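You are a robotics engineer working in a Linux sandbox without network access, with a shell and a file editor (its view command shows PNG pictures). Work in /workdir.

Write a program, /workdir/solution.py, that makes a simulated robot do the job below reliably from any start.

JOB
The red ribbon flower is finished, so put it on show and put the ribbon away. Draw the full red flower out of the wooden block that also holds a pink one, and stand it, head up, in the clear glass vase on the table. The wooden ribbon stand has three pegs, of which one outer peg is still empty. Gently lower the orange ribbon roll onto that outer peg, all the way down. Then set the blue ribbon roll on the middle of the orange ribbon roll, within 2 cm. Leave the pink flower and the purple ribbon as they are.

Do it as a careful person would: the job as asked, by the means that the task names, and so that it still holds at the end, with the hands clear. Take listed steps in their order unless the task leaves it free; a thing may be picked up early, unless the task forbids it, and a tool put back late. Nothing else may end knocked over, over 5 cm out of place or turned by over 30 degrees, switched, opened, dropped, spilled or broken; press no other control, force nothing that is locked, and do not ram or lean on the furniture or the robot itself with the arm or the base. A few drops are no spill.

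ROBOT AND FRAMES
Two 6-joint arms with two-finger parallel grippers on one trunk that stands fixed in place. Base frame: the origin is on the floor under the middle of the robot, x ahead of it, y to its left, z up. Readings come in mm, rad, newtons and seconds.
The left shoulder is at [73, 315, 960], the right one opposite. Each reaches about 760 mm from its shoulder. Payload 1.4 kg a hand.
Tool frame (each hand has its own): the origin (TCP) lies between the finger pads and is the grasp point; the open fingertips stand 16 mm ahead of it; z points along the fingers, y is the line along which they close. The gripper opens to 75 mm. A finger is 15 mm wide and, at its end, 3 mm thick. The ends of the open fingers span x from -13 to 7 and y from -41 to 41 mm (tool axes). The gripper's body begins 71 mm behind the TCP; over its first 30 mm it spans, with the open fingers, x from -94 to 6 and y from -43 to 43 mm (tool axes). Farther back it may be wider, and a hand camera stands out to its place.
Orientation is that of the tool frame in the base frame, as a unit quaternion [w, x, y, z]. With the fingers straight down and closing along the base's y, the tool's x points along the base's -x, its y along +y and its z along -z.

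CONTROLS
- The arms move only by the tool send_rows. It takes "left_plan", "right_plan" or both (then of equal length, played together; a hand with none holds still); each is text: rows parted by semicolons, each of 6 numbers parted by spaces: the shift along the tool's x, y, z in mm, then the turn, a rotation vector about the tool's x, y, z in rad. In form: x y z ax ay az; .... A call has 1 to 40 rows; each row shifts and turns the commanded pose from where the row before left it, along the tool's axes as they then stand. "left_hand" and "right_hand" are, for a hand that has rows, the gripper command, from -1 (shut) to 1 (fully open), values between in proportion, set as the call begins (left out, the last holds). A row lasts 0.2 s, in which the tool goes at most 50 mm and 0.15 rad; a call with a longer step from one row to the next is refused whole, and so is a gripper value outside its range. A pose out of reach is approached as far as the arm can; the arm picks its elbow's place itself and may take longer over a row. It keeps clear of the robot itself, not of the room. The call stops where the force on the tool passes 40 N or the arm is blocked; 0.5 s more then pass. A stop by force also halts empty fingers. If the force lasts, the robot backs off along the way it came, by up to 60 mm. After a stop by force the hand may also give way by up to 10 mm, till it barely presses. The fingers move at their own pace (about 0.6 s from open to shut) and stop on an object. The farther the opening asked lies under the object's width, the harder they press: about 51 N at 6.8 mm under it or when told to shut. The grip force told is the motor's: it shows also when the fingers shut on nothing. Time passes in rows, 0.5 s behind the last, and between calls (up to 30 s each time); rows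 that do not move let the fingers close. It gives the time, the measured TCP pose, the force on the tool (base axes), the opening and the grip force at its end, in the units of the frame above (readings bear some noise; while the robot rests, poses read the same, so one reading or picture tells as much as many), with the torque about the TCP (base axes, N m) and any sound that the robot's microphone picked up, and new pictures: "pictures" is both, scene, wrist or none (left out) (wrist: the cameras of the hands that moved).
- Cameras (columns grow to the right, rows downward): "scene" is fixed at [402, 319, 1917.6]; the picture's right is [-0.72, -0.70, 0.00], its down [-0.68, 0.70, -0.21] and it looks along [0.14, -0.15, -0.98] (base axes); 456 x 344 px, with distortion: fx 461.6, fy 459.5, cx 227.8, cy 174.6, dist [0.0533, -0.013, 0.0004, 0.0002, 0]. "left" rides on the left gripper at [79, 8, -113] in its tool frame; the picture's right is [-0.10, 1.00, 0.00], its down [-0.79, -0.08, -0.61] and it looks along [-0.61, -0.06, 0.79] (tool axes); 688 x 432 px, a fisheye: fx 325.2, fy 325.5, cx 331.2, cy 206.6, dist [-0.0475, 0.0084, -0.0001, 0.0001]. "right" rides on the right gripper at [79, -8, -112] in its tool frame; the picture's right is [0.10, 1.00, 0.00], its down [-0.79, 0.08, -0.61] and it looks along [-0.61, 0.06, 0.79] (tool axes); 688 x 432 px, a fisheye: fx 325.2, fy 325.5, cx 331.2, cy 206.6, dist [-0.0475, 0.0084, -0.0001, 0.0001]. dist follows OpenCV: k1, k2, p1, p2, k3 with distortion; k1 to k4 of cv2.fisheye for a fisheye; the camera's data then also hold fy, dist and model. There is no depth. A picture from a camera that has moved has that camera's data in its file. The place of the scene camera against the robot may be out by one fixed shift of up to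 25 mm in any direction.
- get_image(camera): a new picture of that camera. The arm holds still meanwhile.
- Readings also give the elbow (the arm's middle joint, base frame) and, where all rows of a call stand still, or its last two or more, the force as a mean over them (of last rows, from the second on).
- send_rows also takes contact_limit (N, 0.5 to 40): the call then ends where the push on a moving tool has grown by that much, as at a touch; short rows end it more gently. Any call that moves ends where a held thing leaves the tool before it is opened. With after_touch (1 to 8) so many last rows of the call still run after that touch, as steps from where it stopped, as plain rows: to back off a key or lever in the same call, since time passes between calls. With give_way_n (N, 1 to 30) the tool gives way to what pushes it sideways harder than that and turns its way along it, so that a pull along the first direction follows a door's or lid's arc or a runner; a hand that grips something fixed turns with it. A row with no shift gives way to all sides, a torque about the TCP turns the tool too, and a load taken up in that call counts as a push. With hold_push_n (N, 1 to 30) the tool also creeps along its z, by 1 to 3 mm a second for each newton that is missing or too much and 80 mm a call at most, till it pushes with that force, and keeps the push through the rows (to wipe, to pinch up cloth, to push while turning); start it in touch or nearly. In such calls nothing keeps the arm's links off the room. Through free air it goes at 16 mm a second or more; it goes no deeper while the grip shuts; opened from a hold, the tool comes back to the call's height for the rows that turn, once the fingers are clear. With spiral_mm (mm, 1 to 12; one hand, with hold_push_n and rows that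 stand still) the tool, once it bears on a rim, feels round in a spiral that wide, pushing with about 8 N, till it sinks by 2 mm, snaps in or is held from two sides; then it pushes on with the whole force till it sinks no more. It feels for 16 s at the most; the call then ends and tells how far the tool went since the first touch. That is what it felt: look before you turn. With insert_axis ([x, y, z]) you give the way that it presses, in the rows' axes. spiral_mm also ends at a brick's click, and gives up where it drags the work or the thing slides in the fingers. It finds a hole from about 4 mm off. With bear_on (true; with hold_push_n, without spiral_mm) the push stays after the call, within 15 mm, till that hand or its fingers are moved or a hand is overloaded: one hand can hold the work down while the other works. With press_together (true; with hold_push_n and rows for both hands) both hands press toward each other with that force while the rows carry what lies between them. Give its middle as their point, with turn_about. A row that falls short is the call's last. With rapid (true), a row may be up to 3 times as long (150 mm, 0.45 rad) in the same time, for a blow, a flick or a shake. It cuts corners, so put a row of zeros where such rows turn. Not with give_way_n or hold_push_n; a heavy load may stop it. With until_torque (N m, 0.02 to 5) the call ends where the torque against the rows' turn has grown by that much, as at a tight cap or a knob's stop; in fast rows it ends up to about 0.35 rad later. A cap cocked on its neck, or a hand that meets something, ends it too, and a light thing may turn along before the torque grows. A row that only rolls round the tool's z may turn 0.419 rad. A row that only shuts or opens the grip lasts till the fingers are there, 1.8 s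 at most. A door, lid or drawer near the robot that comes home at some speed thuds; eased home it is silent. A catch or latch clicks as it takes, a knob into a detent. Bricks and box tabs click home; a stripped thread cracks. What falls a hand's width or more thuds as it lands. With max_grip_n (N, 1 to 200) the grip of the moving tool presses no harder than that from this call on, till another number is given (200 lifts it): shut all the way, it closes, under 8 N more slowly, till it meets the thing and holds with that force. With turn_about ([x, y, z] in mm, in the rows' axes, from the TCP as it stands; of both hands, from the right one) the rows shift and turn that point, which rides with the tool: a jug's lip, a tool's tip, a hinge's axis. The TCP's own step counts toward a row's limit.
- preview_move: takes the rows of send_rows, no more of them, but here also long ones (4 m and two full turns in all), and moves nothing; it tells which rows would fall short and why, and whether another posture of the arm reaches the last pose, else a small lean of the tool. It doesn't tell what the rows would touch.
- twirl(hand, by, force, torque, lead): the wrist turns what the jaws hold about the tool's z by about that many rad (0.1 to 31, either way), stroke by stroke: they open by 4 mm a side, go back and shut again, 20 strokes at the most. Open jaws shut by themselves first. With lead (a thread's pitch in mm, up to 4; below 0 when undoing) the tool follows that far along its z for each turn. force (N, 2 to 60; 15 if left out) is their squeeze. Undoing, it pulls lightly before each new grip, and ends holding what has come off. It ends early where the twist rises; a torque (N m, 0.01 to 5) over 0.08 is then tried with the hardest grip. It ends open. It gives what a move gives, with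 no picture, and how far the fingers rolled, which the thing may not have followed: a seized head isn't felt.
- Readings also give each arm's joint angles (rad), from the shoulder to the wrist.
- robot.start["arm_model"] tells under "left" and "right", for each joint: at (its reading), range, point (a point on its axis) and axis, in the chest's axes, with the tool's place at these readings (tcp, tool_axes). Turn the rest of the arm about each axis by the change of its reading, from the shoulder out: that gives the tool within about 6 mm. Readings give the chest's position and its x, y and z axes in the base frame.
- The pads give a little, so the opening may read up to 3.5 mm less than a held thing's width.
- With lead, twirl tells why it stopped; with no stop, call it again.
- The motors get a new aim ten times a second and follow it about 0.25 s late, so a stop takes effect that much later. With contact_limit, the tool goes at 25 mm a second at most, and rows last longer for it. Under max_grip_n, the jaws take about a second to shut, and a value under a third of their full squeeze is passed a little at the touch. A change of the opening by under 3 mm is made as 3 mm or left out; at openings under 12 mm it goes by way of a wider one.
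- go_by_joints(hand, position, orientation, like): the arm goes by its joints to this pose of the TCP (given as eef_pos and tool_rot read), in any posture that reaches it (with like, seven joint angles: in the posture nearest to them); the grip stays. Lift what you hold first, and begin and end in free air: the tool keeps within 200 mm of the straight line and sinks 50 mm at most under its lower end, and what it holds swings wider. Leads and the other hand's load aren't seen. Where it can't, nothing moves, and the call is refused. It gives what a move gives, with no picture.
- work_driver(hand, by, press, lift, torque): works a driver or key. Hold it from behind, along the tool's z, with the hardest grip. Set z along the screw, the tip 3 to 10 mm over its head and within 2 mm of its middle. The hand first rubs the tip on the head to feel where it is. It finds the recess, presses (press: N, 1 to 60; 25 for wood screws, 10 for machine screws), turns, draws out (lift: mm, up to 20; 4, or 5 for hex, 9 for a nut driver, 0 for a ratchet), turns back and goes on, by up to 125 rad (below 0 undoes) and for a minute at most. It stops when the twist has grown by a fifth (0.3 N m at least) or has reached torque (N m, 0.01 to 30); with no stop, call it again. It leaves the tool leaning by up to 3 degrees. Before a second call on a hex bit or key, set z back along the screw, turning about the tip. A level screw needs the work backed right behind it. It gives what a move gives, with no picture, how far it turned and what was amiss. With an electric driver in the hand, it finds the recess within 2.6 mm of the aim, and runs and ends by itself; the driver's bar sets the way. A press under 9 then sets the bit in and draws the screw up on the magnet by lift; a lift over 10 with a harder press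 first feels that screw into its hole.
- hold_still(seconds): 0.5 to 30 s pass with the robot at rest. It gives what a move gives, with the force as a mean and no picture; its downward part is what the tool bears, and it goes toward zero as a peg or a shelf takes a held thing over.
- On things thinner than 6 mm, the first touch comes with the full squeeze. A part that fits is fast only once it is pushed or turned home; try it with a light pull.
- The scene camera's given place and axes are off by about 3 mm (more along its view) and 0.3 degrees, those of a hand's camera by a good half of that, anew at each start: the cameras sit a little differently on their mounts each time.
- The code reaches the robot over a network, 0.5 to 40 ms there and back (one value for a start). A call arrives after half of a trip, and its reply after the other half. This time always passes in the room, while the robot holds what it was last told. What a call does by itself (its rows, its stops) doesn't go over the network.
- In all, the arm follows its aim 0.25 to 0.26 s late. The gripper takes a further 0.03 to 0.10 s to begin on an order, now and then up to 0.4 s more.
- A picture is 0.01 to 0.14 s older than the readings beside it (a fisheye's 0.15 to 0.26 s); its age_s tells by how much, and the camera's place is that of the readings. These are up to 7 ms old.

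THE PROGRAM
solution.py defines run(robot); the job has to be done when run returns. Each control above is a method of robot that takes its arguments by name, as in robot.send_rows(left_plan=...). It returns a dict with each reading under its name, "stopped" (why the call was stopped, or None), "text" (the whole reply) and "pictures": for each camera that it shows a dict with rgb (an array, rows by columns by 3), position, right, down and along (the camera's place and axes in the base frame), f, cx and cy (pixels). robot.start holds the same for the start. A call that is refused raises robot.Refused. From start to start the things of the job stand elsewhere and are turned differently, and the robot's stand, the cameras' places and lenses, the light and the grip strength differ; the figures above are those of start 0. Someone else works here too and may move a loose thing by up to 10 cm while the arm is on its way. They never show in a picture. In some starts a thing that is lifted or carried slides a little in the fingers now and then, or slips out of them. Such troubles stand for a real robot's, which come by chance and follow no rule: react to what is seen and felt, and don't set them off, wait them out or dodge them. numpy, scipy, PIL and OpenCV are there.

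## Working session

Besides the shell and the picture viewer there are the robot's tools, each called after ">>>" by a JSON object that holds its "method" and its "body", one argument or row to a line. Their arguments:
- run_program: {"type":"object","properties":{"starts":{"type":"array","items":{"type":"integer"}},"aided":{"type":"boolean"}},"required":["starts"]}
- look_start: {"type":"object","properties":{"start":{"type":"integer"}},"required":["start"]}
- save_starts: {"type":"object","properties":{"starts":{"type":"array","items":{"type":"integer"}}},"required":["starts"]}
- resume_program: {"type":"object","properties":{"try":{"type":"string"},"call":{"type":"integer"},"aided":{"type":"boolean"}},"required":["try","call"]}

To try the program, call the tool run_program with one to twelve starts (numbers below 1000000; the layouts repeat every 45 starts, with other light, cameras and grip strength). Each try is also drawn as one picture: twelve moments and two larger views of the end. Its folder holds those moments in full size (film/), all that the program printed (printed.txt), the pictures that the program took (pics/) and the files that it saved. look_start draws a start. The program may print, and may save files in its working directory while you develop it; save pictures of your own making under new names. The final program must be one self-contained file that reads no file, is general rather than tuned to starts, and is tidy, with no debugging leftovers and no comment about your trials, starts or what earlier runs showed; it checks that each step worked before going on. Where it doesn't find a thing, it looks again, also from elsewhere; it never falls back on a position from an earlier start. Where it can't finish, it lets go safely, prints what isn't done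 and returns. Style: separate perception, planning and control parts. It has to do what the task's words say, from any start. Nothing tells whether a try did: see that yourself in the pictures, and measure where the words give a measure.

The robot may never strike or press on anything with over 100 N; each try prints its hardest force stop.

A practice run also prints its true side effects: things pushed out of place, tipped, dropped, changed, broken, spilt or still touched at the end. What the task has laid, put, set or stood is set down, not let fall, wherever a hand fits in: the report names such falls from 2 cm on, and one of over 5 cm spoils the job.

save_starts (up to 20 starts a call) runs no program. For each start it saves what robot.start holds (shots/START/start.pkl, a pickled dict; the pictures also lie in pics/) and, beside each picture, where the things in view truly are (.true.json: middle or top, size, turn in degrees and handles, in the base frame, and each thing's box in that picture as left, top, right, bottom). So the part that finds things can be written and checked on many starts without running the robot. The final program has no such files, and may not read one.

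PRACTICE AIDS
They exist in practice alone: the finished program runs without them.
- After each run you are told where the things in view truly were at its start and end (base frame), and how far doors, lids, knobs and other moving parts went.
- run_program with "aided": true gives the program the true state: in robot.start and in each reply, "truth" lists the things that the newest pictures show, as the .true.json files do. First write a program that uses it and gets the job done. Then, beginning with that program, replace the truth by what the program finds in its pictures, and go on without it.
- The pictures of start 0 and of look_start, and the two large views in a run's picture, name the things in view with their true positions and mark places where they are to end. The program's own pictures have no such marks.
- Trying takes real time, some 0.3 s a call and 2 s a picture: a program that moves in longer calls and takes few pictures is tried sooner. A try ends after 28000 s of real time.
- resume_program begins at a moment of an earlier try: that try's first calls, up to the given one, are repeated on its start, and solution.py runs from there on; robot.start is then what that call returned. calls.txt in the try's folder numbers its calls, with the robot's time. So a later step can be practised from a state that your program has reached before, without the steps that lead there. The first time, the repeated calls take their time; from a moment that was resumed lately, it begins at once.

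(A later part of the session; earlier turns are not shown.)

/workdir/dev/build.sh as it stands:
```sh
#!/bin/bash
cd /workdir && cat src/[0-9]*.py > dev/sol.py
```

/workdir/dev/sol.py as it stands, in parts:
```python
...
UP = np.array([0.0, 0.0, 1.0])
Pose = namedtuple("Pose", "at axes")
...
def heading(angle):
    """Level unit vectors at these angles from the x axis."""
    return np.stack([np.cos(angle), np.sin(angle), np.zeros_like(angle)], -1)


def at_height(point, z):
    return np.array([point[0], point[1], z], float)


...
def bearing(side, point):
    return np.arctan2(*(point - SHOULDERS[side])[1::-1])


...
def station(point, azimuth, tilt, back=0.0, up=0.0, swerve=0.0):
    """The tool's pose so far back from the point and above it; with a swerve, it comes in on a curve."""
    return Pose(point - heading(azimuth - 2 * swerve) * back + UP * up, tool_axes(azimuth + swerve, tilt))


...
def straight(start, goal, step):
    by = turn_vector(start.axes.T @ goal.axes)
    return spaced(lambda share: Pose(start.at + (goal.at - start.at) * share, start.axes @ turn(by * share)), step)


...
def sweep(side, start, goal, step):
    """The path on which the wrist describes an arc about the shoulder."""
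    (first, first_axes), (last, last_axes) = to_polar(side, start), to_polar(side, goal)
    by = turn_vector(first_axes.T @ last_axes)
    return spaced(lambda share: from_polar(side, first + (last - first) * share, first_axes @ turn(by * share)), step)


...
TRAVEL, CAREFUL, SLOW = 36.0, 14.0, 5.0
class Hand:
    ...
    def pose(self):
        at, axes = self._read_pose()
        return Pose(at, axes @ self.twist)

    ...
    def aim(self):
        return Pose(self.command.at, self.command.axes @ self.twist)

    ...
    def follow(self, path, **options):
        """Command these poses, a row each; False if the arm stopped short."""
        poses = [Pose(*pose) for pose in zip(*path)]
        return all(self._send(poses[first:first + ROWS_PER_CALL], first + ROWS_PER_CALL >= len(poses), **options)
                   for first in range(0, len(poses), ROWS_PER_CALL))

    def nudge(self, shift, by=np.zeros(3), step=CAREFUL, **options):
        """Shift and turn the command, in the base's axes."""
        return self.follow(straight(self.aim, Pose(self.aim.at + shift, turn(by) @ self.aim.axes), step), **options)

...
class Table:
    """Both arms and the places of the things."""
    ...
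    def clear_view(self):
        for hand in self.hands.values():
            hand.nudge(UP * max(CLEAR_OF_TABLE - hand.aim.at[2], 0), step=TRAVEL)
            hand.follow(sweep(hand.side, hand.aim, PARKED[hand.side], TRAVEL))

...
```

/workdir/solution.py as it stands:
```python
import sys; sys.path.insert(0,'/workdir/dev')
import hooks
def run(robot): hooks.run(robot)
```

```bash
cd /workdir; for r in 020_start3 020_start5; do echo $r; grep -E "^(M|==|TROUBLE)| M h| == " runs/$r/calls.log | cut -c1-130 | sed -n 1,75p; done
```

```text
020_start3
   > == draw_flower
   > == stand_flower
   > == locate_rim
   > == locate_stand orange
   > == pick_roll orange
   > == come_over_peg
   > M h 17.7 shift [2. 2.] by [ 0.8 -1. ] lag [-2.2 -3.2 -2. ] held [ 7.5  1.1 17.3]
   > == enter (0, 0)
   > M h 15.8 shift [-1.1  2. ] by [ 0.8 -0.6] lag [-1.2 -3.8  1.9] held [ 7.7  1.  16.9]
   > M h 8.6 shift [-2.9  1.5] by [ 0.9 -0. ] lag [ 1.  -3.9  0.9] held [ 7.7  0.9 17.2]
   > M h 4.8 shift [-0.6  0.4] by [ 0.9 -0.4] lag [ 1.4 -3.8 -2.5] held [ 7.7  0.7 17.2]
   > M h 4.8 shift [-0.5  0.4] by [ 1.  -0.4] lag [ 1.7 -4.  -2.5] held [ 7.7  0.7 17.2]
   > M h 0.3 shift [ 1.6 -0.3] by [ 0.9 -0.7] lag [ 0.4 -4.  -5.2] held [ 7.6  1.  17.1]
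   > M h 4.0 shift [-0.6 -0.4] by [ 0.9 -0.4] lag [ 0.7 -3.7 -2. ] held [ 7.3  0.7 17.3]
   > M h 4.0 shift [-0.6 -0.5] by [ 0.9 -0.4] lag [ 1.1 -3.4 -1.8] held [ 7.3  0.7 17.2]
   > M h 4.1 shift [-0.6 -0.6] by [ 1.  -0.4] lag [ 1.5 -3.1 -1.8] held [ 7.4  0.7 17.1]
   > M h 0.5 shift [ 1.  -0.6] by [ 0.9 -0.7] lag [ 0.7 -2.9 -5. ] held [ 7.5  0.9 17.1]
   > M h 1.8 shift [ 0.3 -0.6] by [ 0.9 -0.6] lag [ 0.5 -2.5 -3.8] held [ 7.7  1.1 17. ]
   > M h 2.1 shift [ 0.3 -0.6] by [ 0.9 -0.6] lag [ 0.3 -2.  -3.7] held [ 7.7  1.  17. ]
   > M h 3.3 shift [-0.6 -0.7] by [ 1.  -0.4] lag [ 1.1 -2.  -2.6] held [ 7.6  0.9 17.1]
   > M h 3.3 shift [-0.8 -0.8] by [ 1.  -0.3] lag [ 1.6 -1.9 -2.2] held [ 7.7  0.8 17.2]
   > M h 2.9 shift [-0.2 -0.5] by [ 1.  -0.4] lag [ 1.8 -1.8 -2.8] held [ 7.6  0.6 17.1]
   > M h 0.5 shift [ 1.4 -0.6] by [ 0.9 -0.8] lag [ 0.8 -2.  -3.7] held [ 7.4  1.  17. ]
   > M h 0.5 shift [ 1.4 -0.4] by [ 0.9 -0.7] lag [-0.5 -1.8 -3.9] held [ 7.4  0.9 16.9]
   > M h 2.6 shift [ 0.1 -0.5] by [ 1.1 -0.5] lag [-0.8 -1.4 -1.7] held [ 7.2  1.  17.1]
   > M h 2.7 shift [-0.2 -0.4] by [ 1.  -0.4] lag [-0.7 -1.1 -0.1] held [ 7.2  1.  17.1]
   > M h 2.9 shift [-0.3 -0.4] by [ 1.  -0.4] lag [-0.3 -0.8  1.5] held [ 7.2  1.  17.1]
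   > M h 2.9 shift [-0.7 -0.3] by [ 1.  -0.3] lag [ 0.4 -1.   3.2] held [ 7.4  0.8 17.1]
   > M h 2.8 shift [-0.9 -0.3] by [ 1.1 -0.2] lag [ 0.8 -0.8  3.1] held [ 7.4  0.8 17.2]
   > M h 0.7 shift [-0.2 -0.2] by [ 1.  -0.4] lag [ 1.1 -0.9  1.3] held [ 7.7  1.  17.2]
   > M h -2.6 shift [ 0.6 -0.2] by [ 0.9 -0.4] lag [ 0.5 -0.9 -0.1] held [ 7.7  1.1 17.1]
   > M h -2.9 shift [0.4 0.4] by [ 1.  -0.5] lag [ 0.1 -1.   1. ] held [ 7.9  0.6 16.9]
   > M h -2.5 shift [-0.6  0.6] by [ 0.9 -0.3] lag [ 0.8 -2.1  2.8] held [ 7.4  1.3 17.2]
   > M h -4.6 shift [-0.3  0.7] by [ 1.  -0.3] lag [ 0.9 -2.   2.1] held [ 7.4  0.8 16.9]
   > M h -6.8 shift [-0.3  0.6] by [ 1.2 -0.2] lag [ 0.7 -2.3  1.8] held [ 7.6  0.6 17.3]
   > == slide_down (0, 0)
   > M h -14.9 shift [0.4 0.2] by [ 1.  -0.2] lag [ 0.6 -1.3  0.1] held [ 8.   0.4 16.8]
   > M h -14.2 shift [-1.6  0. ] by [0.9 0.3] lag [ 2.5 -1.2  0.8] held [ 7.8  0.8 17.3]
   > M h -14.4 shift [-1.7  0. ] by [1.  0.3] lag [ 2.4 -1.   0.5] held [ 7.7  0.7 17.3]
   > M h -17.7 shift [0.1 0.1] by [ 0.8 -0. ] lag [ 1.1 -1.6 -0.1] held [ 7.7  0.9 17.2]
   > M h -17.6 shift [-0.8  0.1] by [0.9 0.3] lag [ 2.2 -1.   0.1] held [ 7.5  1.  16.9]
   > == lift_off
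   > M h 25.6 shift [0.5 0.4] by [ 1.  -0.7] lag [ 1.3 -1.3 -8. ] held [ 7.6  1.2 17.1]
   > == enter (1.3, 0)
   > M h 26.2 shift [-0.6  0.2] by [ 1.  -0.5] lag [ 0.4 -1.5 -1.8] held [ 7.3  0.6 17.2]
   > M h 22.9 shift [-2.4  0.1] by [ 1.  -0.1] lag [ 1.7 -2.4  1.1] held [ 7.5  0.8 17.4]
   > M h 14.7 shift [-1.5  0.1] by [ 1.  -0.2] lag [ 2.1 -2.3 -1.1] held [ 7.6  0.7 17.1]
   > M h 7.6 shift [-0.8  0.1] by [ 0.9 -0.4] lag [ 1.9 -2.6 -2.4] held [ 7.5  0.9 17.1]
   > M h 4.9 shift [-0.6 -0.1] by [ 0.9 -0.4] lag [ 1.4 -3.3 -1.7] held [ 7.6  1.1 17.1]
   > M h 5.1 shift [-0.6 -0.6] by [ 1.  -0.4] lag [ 1.  -2.9 -2. ] held [ 7.5  0.8 17. ]
   > M h 5.4 shift [-1.7 -0.8] by [ 0.9 -0. ] lag [ 2.  -2.7  0.1] held [ 7.7  1.  16.9]
   > M h 4.8 shift [-1.7 -1. ] by [ 0.9 -0.1] lag [ 2.2 -2.9 -0.4] held [ 7.6  1.  17. ]
   > M h 5.0 shift [-1.5 -0.9] by [ 1.  -0.2] lag [ 2.3 -2.9 -0.4] held [ 7.6  1.  17.1]
   > M h -0.5 shift [ 0.5 -0.8] by [ 0.9 -0.4] lag [ 1.  -2.7 -3.8] held [ 7.6  1.1 17.1]
   > M h 0.2 shift [-0.2 -1. ] by [ 1.  -0.4] lag [-0.  -2.4 -3. ] held [ 7.7  0.9 17.3]
   > M h 3.2 shift [-2.1 -1.1] by [0.9 0. ] lag [ 1.5 -2.3 -0.3] held [ 7.7  1.  16.8]
   > M h 3.3 shift [-2.2 -1.2] by [1.  0.1] lag [ 2.4 -2.  -0.5] held [ 7.6  0.9 16.8]
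   > M h 3.3 shift [-2.  -1.2] by [1. 0.] lag [ 3.4 -1.8 -0.3] held [ 7.6  1.  16.7]
   > M h 0.5 shift [-0.2 -1. ] by [ 0.9 -0.4] lag [ 1.4 -1.6 -4.4] held [ 7.8  0.7 17. ]
   > M h -1.4 shift [ 0.9 -1.2] by [ 0.9 -0.5] lag [ 0.7 -1.4 -4.6] held [ 7.6  0.7 17.1]
   > M h 2.3 shift [-1.6 -1.3] by [ 0.9 -0.1] lag [ 1.1 -0.9 -1.2] held [ 7.7  0.6 17.2]
   > M h 2.3 shift [-1.6 -1.3] by [ 1. -0.] lag [ 1.5 -1.  -1.1] held [ 7.6  0.5 17.2]
   > M h 2.3 shift [-1.6 -1.3] by [ 1. -0.] lag [ 2.2 -0.9 -1.4] held [ 7.6  0.9 17. ]
   > M h 2.4 shift [-1.6 -1.3] by [ 1.  -0.1] lag [ 2.6 -0.4 -1.3] held [ 7.6  0.8 17. ]
   > M h 2.3 shift [-1.5 -1.2] by [ 0.9 -0.1] lag [ 2.9 -0.8 -1.2] held [ 7.8  1.  17. ]
   > M h 2.3 shift [-1.3 -1.2] by [ 0.9 -0.2] lag [ 3.2 -0.5 -1.2] held [ 7.7  1.  16.9]
   > M h -1.5 shift [ 0.4 -1.1] by [ 0.9 -0.4] lag [ 1.7 -0.5 -3. ] held [ 7.7  0.8 17. ]
   > M h -1.5 shift [ 0.3 -1.2] by [ 0.9 -0.4] lag [ 0.5 -0.2 -1.6] held [ 7.6  1.  17.1]
   > M h 0.1 shift [-0.7 -1. ] by [ 1.  -0.1] lag [0.2 0.  1.3] held [ 7.5  1.1 17.1]
   > M h -0.1 shift [-0.8 -0.8] by [ 0.9 -0.2] lag [ 0.  -0.3  2.9] held [ 7.8  1.  17. ]
   > M h -1.0 shift [-1.8 -0.9] by [ 0.9 -0. ] lag [ 0.9 -0.1  3.6] held [ 7.8  0.7 17.2]
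   > M h -1.0 shift [-1.7 -0.7] by [ 1.  -0.1] lag [1.4 0.1 3.5] held [ 8.   0.8 16.9]
   > M h -1.6 shift [-1.8 -0.8] by [0.9 0.1] lag [ 1.8 -0.   4.4] held [ 7.8  0.9 16.8]
   > == lift_off
   > M h 24.7 shift [-2.2 -0.6] by [ 1.1 -0.2] lag [ 1.8  0.3 -4.7] held [ 7.2  1.  17.4]
020_start5
   > == draw_flower
   > == stand_flower
   > == locate_rim
   > == locate_rim
   > == locate_stand orange
   > == pick_roll orange
   > == come_over_peg
   > M h 19.4 shift [-0.3  2.6] by [-0.1  0.2] lag [ 0.8 -3.1  2.4] held [ 9.7 -0.1 16.2]
   > == enter (0, 0)
   > M h 12.9 shift [0.3 1.9] by [-0.1  0.3] lag [ 0.7 -4.5  2.4] held [10.1 -0.4 16.2]
   > M h 8.2 shift [-1.  -0.7] by [-0.1  0.4] lag [ 1.6 -3.6  3.6] held [ 9.9 -0.5 16.3]
   > M h 4.2 shift [ 0.3 -1. ] by [-0.1  0.3] lag [ 1.1 -3.   3.1] held [ 9.8 -0.3 16.3]
   > M h 3.4 shift [ 1.  -0.6] by [-0.1  0.1] lag [ 0.5 -1.8  2.2] held [10.3 -0.3 15.8]
   > M h 2.0 shift [ 1.4 -0.8] by [-0.1 -0.2] lag [-0.6 -1.6  0.8] held [10.3 -0.5 15.9]
   > M h 0.7 shift [ 1. -1.] by [-0.1 -0.2] lag [-1.6 -1.7 -0.4] held [ 9.9 -0.7 15.9]
   > M h 0.7 shift [ 0.6 -0.9] by [-0.2 -0.3] lag [-1.7 -1.  -0.4] held [10.5 -0.5 15.9]
   > M h 0.8 shift [-0.4 -0.7] by [-0.1 -0.3] lag [-1.3 -1.1 -0.3] held [10.4 -0.6 15.9]
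   > M h 0.7 shift [-0.8 -1. ] by [-0.1 -0.2] lag [-1.  -0.5 -0.3] held [10.  -0.6 16.2]
   > M h 0.8 shift [-0.7 -0.7] by [-0.  -0.2] lag [-0.1 -0.3 -0.4] held [10.  -0.5 15.9]
   > M h 0.7 shift [-0.6 -0.6] by [-0.  -0.2] lag [ 0.6  0.2 -0.4] held [10.  -0.5 15.7]
   > M h 0.6 shift [-0.5 -0.5] by [-0.1 -0.2] lag [ 1.   0.6 -0.5] held [10.1 -0.4 15.6]
   > M h 0.7 shift [-0.7  0.3] by [-0.1 -0.1] lag [ 1.4  0.2 -0.4] held [10.2 -0.4 15.8]
   > M h 0.7 shift [-0.6  0.3] by [-0.1 -0.2] lag [ 2.  -0.1 -0.4] held [10.3 -0.5 15.7]
   > M h 0.6 shift [-0.7  0.3] by [-0.1 -0. ] lag [ 2.5 -0.3 -0.3] held [10.2 -0.3 15.7]
   > M h 0.6 shift [-0.8  0.2] by [-0.1 -0. ] lag [ 3.  -0.5 -0.2] held [10.3 -0.3 15.9]
   > M h 0.6 shift [-1.   0.1] by [-0.2  0.1] lag [ 3.5 -0.6 -0.2] held [10.1 -0.5 16.1]
   > M h 0.6 shift [-0.9  0.1] by [-0.1  0.1] lag [ 4.2 -0.7 -0.1] held [10.2 -0.4 16. ]
   > M h 0.8 shift [-1.   0.2] by [-0.4  0.1] lag [ 4.8 -0.9 -0.1] held [ 9.9 -0.7 16.4]
   > M h 0.5 shift [-0.9  0.1] by [-0.3  0.4] lag [ 5.5 -0.7  0. ] held [10.3 -0.2 16. ]
   > M h 0.7 shift [-0.8  0.3] by [-0.3  0.3] lag [ 6.  -0.8 -0. ] held [10.2 -0.2 16. ]
   > M h 0.6 shift [-0.9  0.1] by [-0.2  0.7] lag [ 6.5 -1.2  0.1] held [10.  -0.5 16.1]
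   > M h 0.6 shift [-1.2 -0.2] by [-0.3  0.9] lag [ 6.9 -1.1  0.2] held [ 9.8 -0.6 16.3]
   > M h 0.6 shift [-0.8  0. ] by [-0.2  1. ] lag [ 7.4 -1.3  0.3] held [ 9.9 -0.6 16.2]
   > M h 0.5 shift [-1. -0.] by [-0.2  1. ] lag [ 7.9 -1.3  0.3] held [ 9.8 -0.6 16.3]
   > M h 0.7 shift [-0.6  0. ] by [-0.2  1.1] lag [ 8.  -1.   0.5] held [10.  -0.5 16.2]
   > M h 0.6 shift [-0.6  0. ] by [-0.2  1.1] lag [ 8.3 -1.2  2. ] held [10.  -0.5 16.2]
   > M h 0.6 shift [-0.8 -0. ] by [-0.2  1.4] lag [ 8.6 -1.   2. ] held [10.  -0.6 16.1]
   > M h 0.7 shift [-0.8 -0. ] by [-0.3  1.4] lag [ 9.1 -1.   2. ] held [10.  -0.5 16.2]
   > M h -1.2 shift [2.3 0.1] by [-0.1  0.7] lag [ 6.4 -0.7 -0.2] held [10.2 -0.6 16. ]
   > M h -1.7 shift [ 2.  -0.1] by [-0.3  0.7] lag [ 3.9  0.1 -0.5] held [10.2 -0.3 16.2]
   > M h -1.8 shift [ 1.9 -0.1] by [-0.2  0.7] lag [ 2.  -0.6  0.8] held [10.1 -0.7 16.1]
   > M h -4.1 shift [2.1 0.2] by [-0.2  0.3] lag [ 0.5 -0.2 -0.2] held [10.2 -0.4 16. ]
   > M h -6.2 shift [1.6 0.2] by [-0.2  0. ] lag [-0.9 -0.1 -0.7] held [10.2 -0.6 16.2]
   > == slide_down (0, 0)
   > M h -15.1 shift [-0.4  0.4] by [-0.2 -0. ] lag [ 0.1 -0.9  3.5] held [10.  -0.8 16.2]
   > M h -27.9 shift [-0.7  0.3] by [-0.3  0.1] lag [ 1.3 -1.   3.5] held [10.1 -0.2 16.2]
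   > M h -41.3 shift [0.6 0.1] by [-0.2  0.1] lag [ 0.1 -1.1  3.1] held [10.  -0.7 16.3]
   > M h -54.2 shift [-0.9  0.2] by [-0.2  0.1] lag [ 1.5 -1.   3.1] held [10.  -0.2 16.3]
   > M h -66.4 shift [-0.6  0.3] by [-0.2  0.2] lag [ 2.1 -1.4  3.9] held [10.  -0.5 16.1]
   > M h -75.2 shift [-0.2  0.2] by [-0.2  0.2] lag [ 2.1 -1.   3.1] held [10.1 -0.5 16.4]
   > M h -78.0 shift [-0.2  0.3] by [-0.2  0.3] lag [ 2.2 -1.2  3.5] held [10.  -0.3 16.5]
   > == locate_stand blue
   > == pick_roll blue
   > == come_over_peg
   > M h 21.7 shift [-0.3 -1.1] by [-1.1 -0.6] lag [ 0.5 -1.7  3.8] held [10.7 -0.5 18.1]
   > == enter (0, 0)
   > M h 14.8 shift [-0.5 -1. ] by [-1.1 -0.7] lag [ 1.1 -1.3  3.3] held [10.9 -0.4 18.1]
   > M h 9.4 shift [ 0.5 -0.8] by [-1.1 -0.7] lag [ 0.7 -0.9  3.5] held [10.9 -0.2 18. ]
   > M h 3.7 shift [ 0.2 -0.2] by [-1.1 -0.8] lag [ 0.4 -1.1  3.1] held [10.7 -0.2 17.9]
   > M h 2.3 shift [-0.4 -0.1] by [-1.2 -0.9] lag [ 0.9 -1.   3.1] held [10.6 -0.2 18.3]
   > M h -0.4 shift [ 0.8 -0.2] by [-1.1 -0.9] lag [-0.1 -1.1  2. ] held [10.3 -0.3 18.3]
   > M h -0.8 shift [ 0.9 -0.1] by [-1.2 -0.8] lag [-0.8 -0.9  1.9] held [10.4 -0.4 18.3]
   > M h -2.7 shift [ 1.4 -0.1] by [-1.2 -1.1] lag [-1.5 -0.4 -0.5] held [10.6 -0.4 17.8]
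   > M h -4.8 shift [ 1.2 -0.1] by [-1.2 -1.3] lag [-2.6 -0.1 -0.7] held [10.8 -0.4 18. ]
   > M h -6.9 shift [ 1.5 -0.1] by [-1.3 -1.4] lag [-4.  -0.4 -1.1] held [10.7 -0.3 18.3]
   > == slide_down (0, 0)
   > M h -15.5 shift [-0.9  0.1] by [-1.2 -1.1] lag [-1.7 -0.8  2.9] held [10.7 -0.4 18.2]
   > M h -27.1 shift [-0.8  0.1] by [-1.3 -0.8] lag [-0.3 -0.9  4.4] held [10.6 -0.4 18.1]
   > M h -41.9 shift [-0.7  0.3] by [-1.2 -0.6] lag [ 0.8 -0.9  2. ] held [10.8 -0.5 18. ]
   > M h -47.7 shift [1.2 2. ] by [-1.1 -0.5] lag [ 0.9 -1.4  3.7] held [12.2 -0.4 16.1]
   > M h -52.2 shift [-0.3  0.5] by [-1.1 -0.6] lag [ 0.2 -2.3  2.8] held [10.5 -0.3 17.9]
   > M h -52.3 shift [-0.8  0.4] by [-1.1 -0.6] lag [ 0.8 -2.1  4.8] held [10.4 -0.3 18.2]
   > M h -52.3 shift [-0.8  0.5] by [-1.1 -0.4] lag [ 1.6 -2.4  6.5] held [10.4 -0.4 18.2]
```

```bash
cd /workdir; cat > dev/x_hop.py <<'E'
import sys; sys.path.insert(0,'/workdir/dev')
from sol import *
np.set_printoptions(precision=2,suppress=True,linewidth=200)
def via(h,points,step):
    P=[];a=h.aim
    for p in points:
        b=Pose(p,a.axes);P.append(straight(a,b,step));a=b
    return h.follow(Pose(*(np.concatenate(x) for x in zip(*P))))
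def run(robot):
    t=Table(robot);t.clear_view();h=t.hands['right'];rng=np.random.default_rng(0);out=open('hop.txt','w')
    for x,y,az,tilt in [(480,-300,0.6,32),(680,-300,0.5,40),(580,-420,-0.5,34),(640,-150,0.9,44),(500,-120,1.1,32)]:
        g=station(np.array([x,y,925.]),az,np.radians(tilt))
        h.follow(sweep('right',h.aim,g,TRAVEL));o=heading(bearing('right',g.at));l=np.cross(UP,o)
        for style in 'ABCDE':
            L=[];D=[]
            for k in range(6):
                p=g.at+at_height(rng.uniform(-2,2,2),0)
                if style=='A': via(h,[p+UP*18,p],5)
                if style=='B': via(h,[p+UP*18-o*10+l*10,p+UP*14,p],5)
                if style=='C': via(h,[p+UP*18+o*10+l*10,p+UP*14,p],5)
                if style=='D': via(h,[p+UP*22-o*10+l*10,p+UP*22,p],3)
                if style=='E': via(h,[p+UP*16+(o+l)*7,p+UP*14-(o+l)*5.5,p+UP*12+(o+l)*4,p+UP*10-(o+l)*3,p+UP*8+(o+l)*2,p+UP*6-(o+l),p],6)
                a=h.pose.at;L.append((a-h.aim.at)@np.c_[o,l,UP]);h.nudge(-UP*4,step=3);D.append((h.pose.at-a)@np.c_[o,l,UP])
            print(x,y,style,'lag',np.mean(L,0),'sd',np.std(L,0),'then',np.mean(D,0),'sd',np.std(D,0),file=out,flush=True)
E
dev/build.sh; cp dev/x_hop.py solution.py
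```

```text
(no output)
```

>>> {"method": "run_program", "body": {
  "starts": [3],
  "aided": true
}}

```text
start 3: the program ran to its end; ended at 662 s after 309 calls; force stops 0; side effects: none; picture: runs/021_start3/film.png
truly, at the start (base frame, mm): finished flower middle [621.0, 230.0, 868.0], turned -90.0 degrees; glass vase middle [631.0, 123.0, 825.0], turned -15.0 degrees; ribbon roll middle [530.0, -298.0, 772.0], turned 159.0 degrees; third ribbon stand peg top [630.0, -215.0, 776.0], turned -90.0 degrees; ribbon roll middle [506.0, -80.0, 772.0], turned -158.0 degrees; glued petal middle [439.0, 233.0, 954.0], its own corners [[446.0, 241.0, 949.0], [431.0, 243.0, 963.0], [429.0, 226.0, 962.0], [445.0, 224.0, 949.0]], 84% lying open; ribbon end middle [522.0, -321.0, 773.0], its own corners [[502.0, -295.0, 760.0], [554.0, -323.0, 760.0], [554.0, -324.0, 785.0], [502.0, -295.0, 785.0]], 14% lying open; glued petal middle [455.0, 256.0, 954.0], its own corners [[465.0, 253.0, 949.0], [458.0, 268.0, 962.0], [443.0, 261.0, 962.0], [450.0, 246.0, 949.0]], 84% lying open; glued petal middle [446.0, 230.0, 965.0], its own corners [[450.0, 238.0, 958.0], [443.0, 238.0, 977.0], [443.0, 222.0, 977.0], [450.0, 222.0, 958.0]], 44% lying open; finished flower middle [471.0, 230.0, 868.0], turned -90.0 degrees; glued petal middle [466.0, 250.0, 966.0], its own corners [[474.0, 247.0, 959.0], [473.0, 253.0, 979.0], [457.0, 253.0, 978.0], [458.0, 246.0, 958.0]], 42% lying open; glued petal middle [451.0, 206.0, 954.0], its own corners [[448.0, 216.0, 948.0], [439.0, 204.0, 963.0], [453.0, 194.0, 963.0], [462.0, 208.0, 950.0]], 82% lying open; glued petal middle [483.0, 253.0, 955.0], its own corners [[486.0, 242.0, 951.0], [495.0, 255.0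, 965.0], [482.0, 265.0, 964.0], [473.0, 252.0, 950.0]], 78% lying open; glued petal middle [465.0, 211.0, 966.0], its own corners [[457.0, 214.0, 958.0], [456.0, 208.0, 978.0], [472.0, 207.0, 979.0], [474.0, 213.0, 959.0]], 38% lying open; glued petal middle [476.0, 204.0, 955.0], its own corners [[466.0, 207.0, 950.0], [471.0, 192.0, 964.0], [487.0, 198.0, 965.0], [482.0, 213.0, 951.0]], 81% lying open; glued petal middle [486.0, 230.0, 967.0], its own corners [[483.0, 222.0, 959.0], [489.0, 222.0, 979.0], [488.0, 238.0, 979.0], [483.0, 238.0, 959.0]], 37% lying open
truly, at the end (base frame, mm): finished flower middle [621.0, 230.0, 868.0], turned -90.0 degrees; glass vase middle [631.0, 123.0, 825.0], turned -15.0 degrees; ribbon roll middle [530.0, -298.0, 772.0], turned 159.0 degrees; third ribbon stand peg top [630.0, -215.0, 776.0], turned -90.0 degrees; ribbon roll middle [506.0, -80.0, 772.0], turned -158.0 degrees; ribbon end middle [492.0, -104.0, 773.0], its own corners [[479.0, -91.0, 760.0], [508.0, -113.0, 760.0], [509.0, -113.0, 785.0], [479.0, -91.0, 785.0]], 17% lying open; ribbon end middle [610.0, -65.0, 789.0], its own corners [[601.0, -49.0, 776.0], [624.0, -78.0, 776.0], [624.0, -77.0, 801.0], [601.0, -49.0, 801.0]], 17% lying open; ribbon roll middle [630.0, -45.0, 788.0], turned -173.0 degrees; ribbon stand middle [630.0, -130.0, 807.0], turned -90.0 degrees; ribbon end middle [522.0, -321.0, 773.0], its own corners [[502.0, -295.0, 760.0], [554.0, -323.0, 760.0], [554.0, -324.0, 785.0], [502.0, -295.0, 785.0]], 14% lying open; glued petal middle [476.0, 204.0, 955.0], its own corners [[466.0, 207.0, 950.0], [471.0, 192.0, 964.0], [487.0, 198.0, 965.0], [482.0, 213.0, 951.0]], 81% lying open; glued petal middle [451.0, 206.0, 954.0], its own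 corners [[448.0, 216.0, 948.0], [439.0, 204.0, 963.0], [453.0, 194.0, 963.0], [462.0, 208.0, 950.0]], 82% lying open; glued petal middle [465.0, 211.0, 966.0], its own corners [[457.0, 214.0, 958.0], [456.0, 208.0, 978.0], [472.0, 207.0, 979.0], [474.0, 213.0, 959.0]], 38% lying open; glued petal middle [455.0, 256.0, 954.0], its own corners [[465.0, 253.0, 949.0], [458.0, 268.0, 962.0], [443.0, 261.0, 962.0], [450.0, 246.0, 949.0]], 84% lying open; glued petal middle [439.0, 233.0, 954.0], its own corners [[446.0, 241.0, 949.0], [431.0, 243.0, 963.0], [429.0, 226.0, 962.0], [445.0, 224.0, 949.0]], 84% lying open; glued petal middle [599.0, 207.0, 953.0], its own corners [[597.0, 217.0, 948.0], [587.0, 204.0, 960.0], [600.0, 194.0, 961.0], [610.0, 207.0, 948.0]], 85% lying open
```

```bash
cd /workdir; cat runs/021_start3/hop.txt
```

```text
480 -300 A lag [ 0.15 -0.83  4.13] sd [0.47 0.55 1.37] then [ 0.28  0.15 -3.22] sd [0.34 0.19 0.74]
480 -300 B lag [0.31 0.91 4.94] sd [0.69 0.18 0.56] then [ 0.32 -0.17 -3.67] sd [0.63 0.07 0.53]
480 -300 C lag [-0.05  0.79  0.04] sd [0.45 0.12 0.72] then [-0.03 -0.22 -2.5 ] sd [0.36 0.16 1.07]
480 -300 D lag [0.46 0.56 5.5 ] sd [0.51 0.37 0.41] then [-0.12 -0.02 -4.02] sd [0.27 0.24 0.57]
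480 -300 E lag [ 0.42 -0.01  5.5 ] sd [0.39 0.33 0.68] then [ 0.02  0.35 -3.92] sd [0.73 0.23 0.56]
680 -300 A lag [0. 0. 0.] sd [0. 0. 0.] then [ -3.22   0.47 -18.83] sd [1.49 0.39 7.29]
680 -300 B lag [0. 0. 0.] sd [0. 0. 0.] then [ -1.5    0.07 -10.3 ] sd [1.49 0.14 5.53]
680 -300 C lag [0. 0. 0.] sd [0. 0. 0.] then [ -2.23   0.32 -15.77] sd [1.27 0.23 6.77]
680 -300 D lag [0. 0. 0.] sd [0. 0. 0.] then [ -2.33  -0.13 -15.98] sd [1.27 0.55 7.15]
680 -300 E lag [0. 0. 0.] sd [0. 0. 0.] then [-0.55 -0.07 -7.83] sd [1.35 0.26 6.41]
580 -420 A lag [-0.4  -0.09 -5.44] sd [0.41 0.47 2.15] then [ 0.03 -0.2  -3.1 ] sd [0.62 0.24 1.11]
580 -420 B lag [-0.32 -0.13  2.22] sd [0.5  0.39 1.06] then [ 0.23 -0.24 -4.17] sd [0.64 0.25 1.51]
580 -420 C lag [ -0.76  -0.44 -10.68] sd [0.43 0.41 0.75] then [-0.16 -0.14 -3.17] sd [0.54 0.16 0.58]
580 -420 D lag [-0.11 -0.82  1.43] sd [0.19 0.12 0.77] then [ 0.16 -0.08 -3.15] sd [0.42 0.16 0.92]
580 -420 E lag [-0.4  -2.03 -2.59] sd [0.33 0.36 0.83] then [-0.28 -0.03 -3.83] sd [0.45 0.27 0.67]
640 -150 A lag [ -3.09  -2.81 -13.86] sd [0.87 0.48 1.6 ] then [ 0.29 -0.13 -2.87] sd [0.63 0.33 1.4 ]
640 -150 B lag [-2.53  0.1  -8.03] sd [0.54 0.28 2.35] then [-0.42 -0.03 -6.82] sd [0.57 0.2  1.38]
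640 -150 C lag [ -2.24   3.07 -11.79] sd [1.07 2.05 5.39] then [-0.13 -0.12 -4.38] sd [0.95 0.33 5.55]
640 -150 D lag [ -2.09   4.07 -12.79] sd [0.37 0.33 0.46] then [-0.09 -0.15 -4.62] sd [0.75 0.17 1.55]
640 -150 E lag [ -1.91   2.06 -10.01] sd [0.76 0.23 1.99] then [-0.45  0.12 -5.72] sd [1.09 0.16 3.16]
500 -120 A lag [-0.92  3.13 -2.5 ] sd [0.48 0.58 1.9 ] then [ 0.12  0.11 -2.9 ] sd [0.41 0.4  0.53]
500 -120 B lag [-0.44  4.06  3.19] sd [0.51 0.49 0.78] then [-0.02 -0.19 -3.57] sd [0.73 0.25 1.01]
500 -120 C lag [-0.81  3.83 -5.86] sd [0.55 0.29 0.75] then [-0.19 -0.07 -3.55] sd [0.7  0.24 0.76]
500 -120 D lag [-0.27  3.69  3.47] sd [0.2  0.43 0.48] then [-0.16 -0.22 -3.82] sd [0.36 0.24 1.03]
500 -120 E lag [-0.53  2.25 -0.64] sd [0.66 0.38 1.38] then [-0.06 -0.06 -3.05] sd [0.56 0.47 1.08]
```

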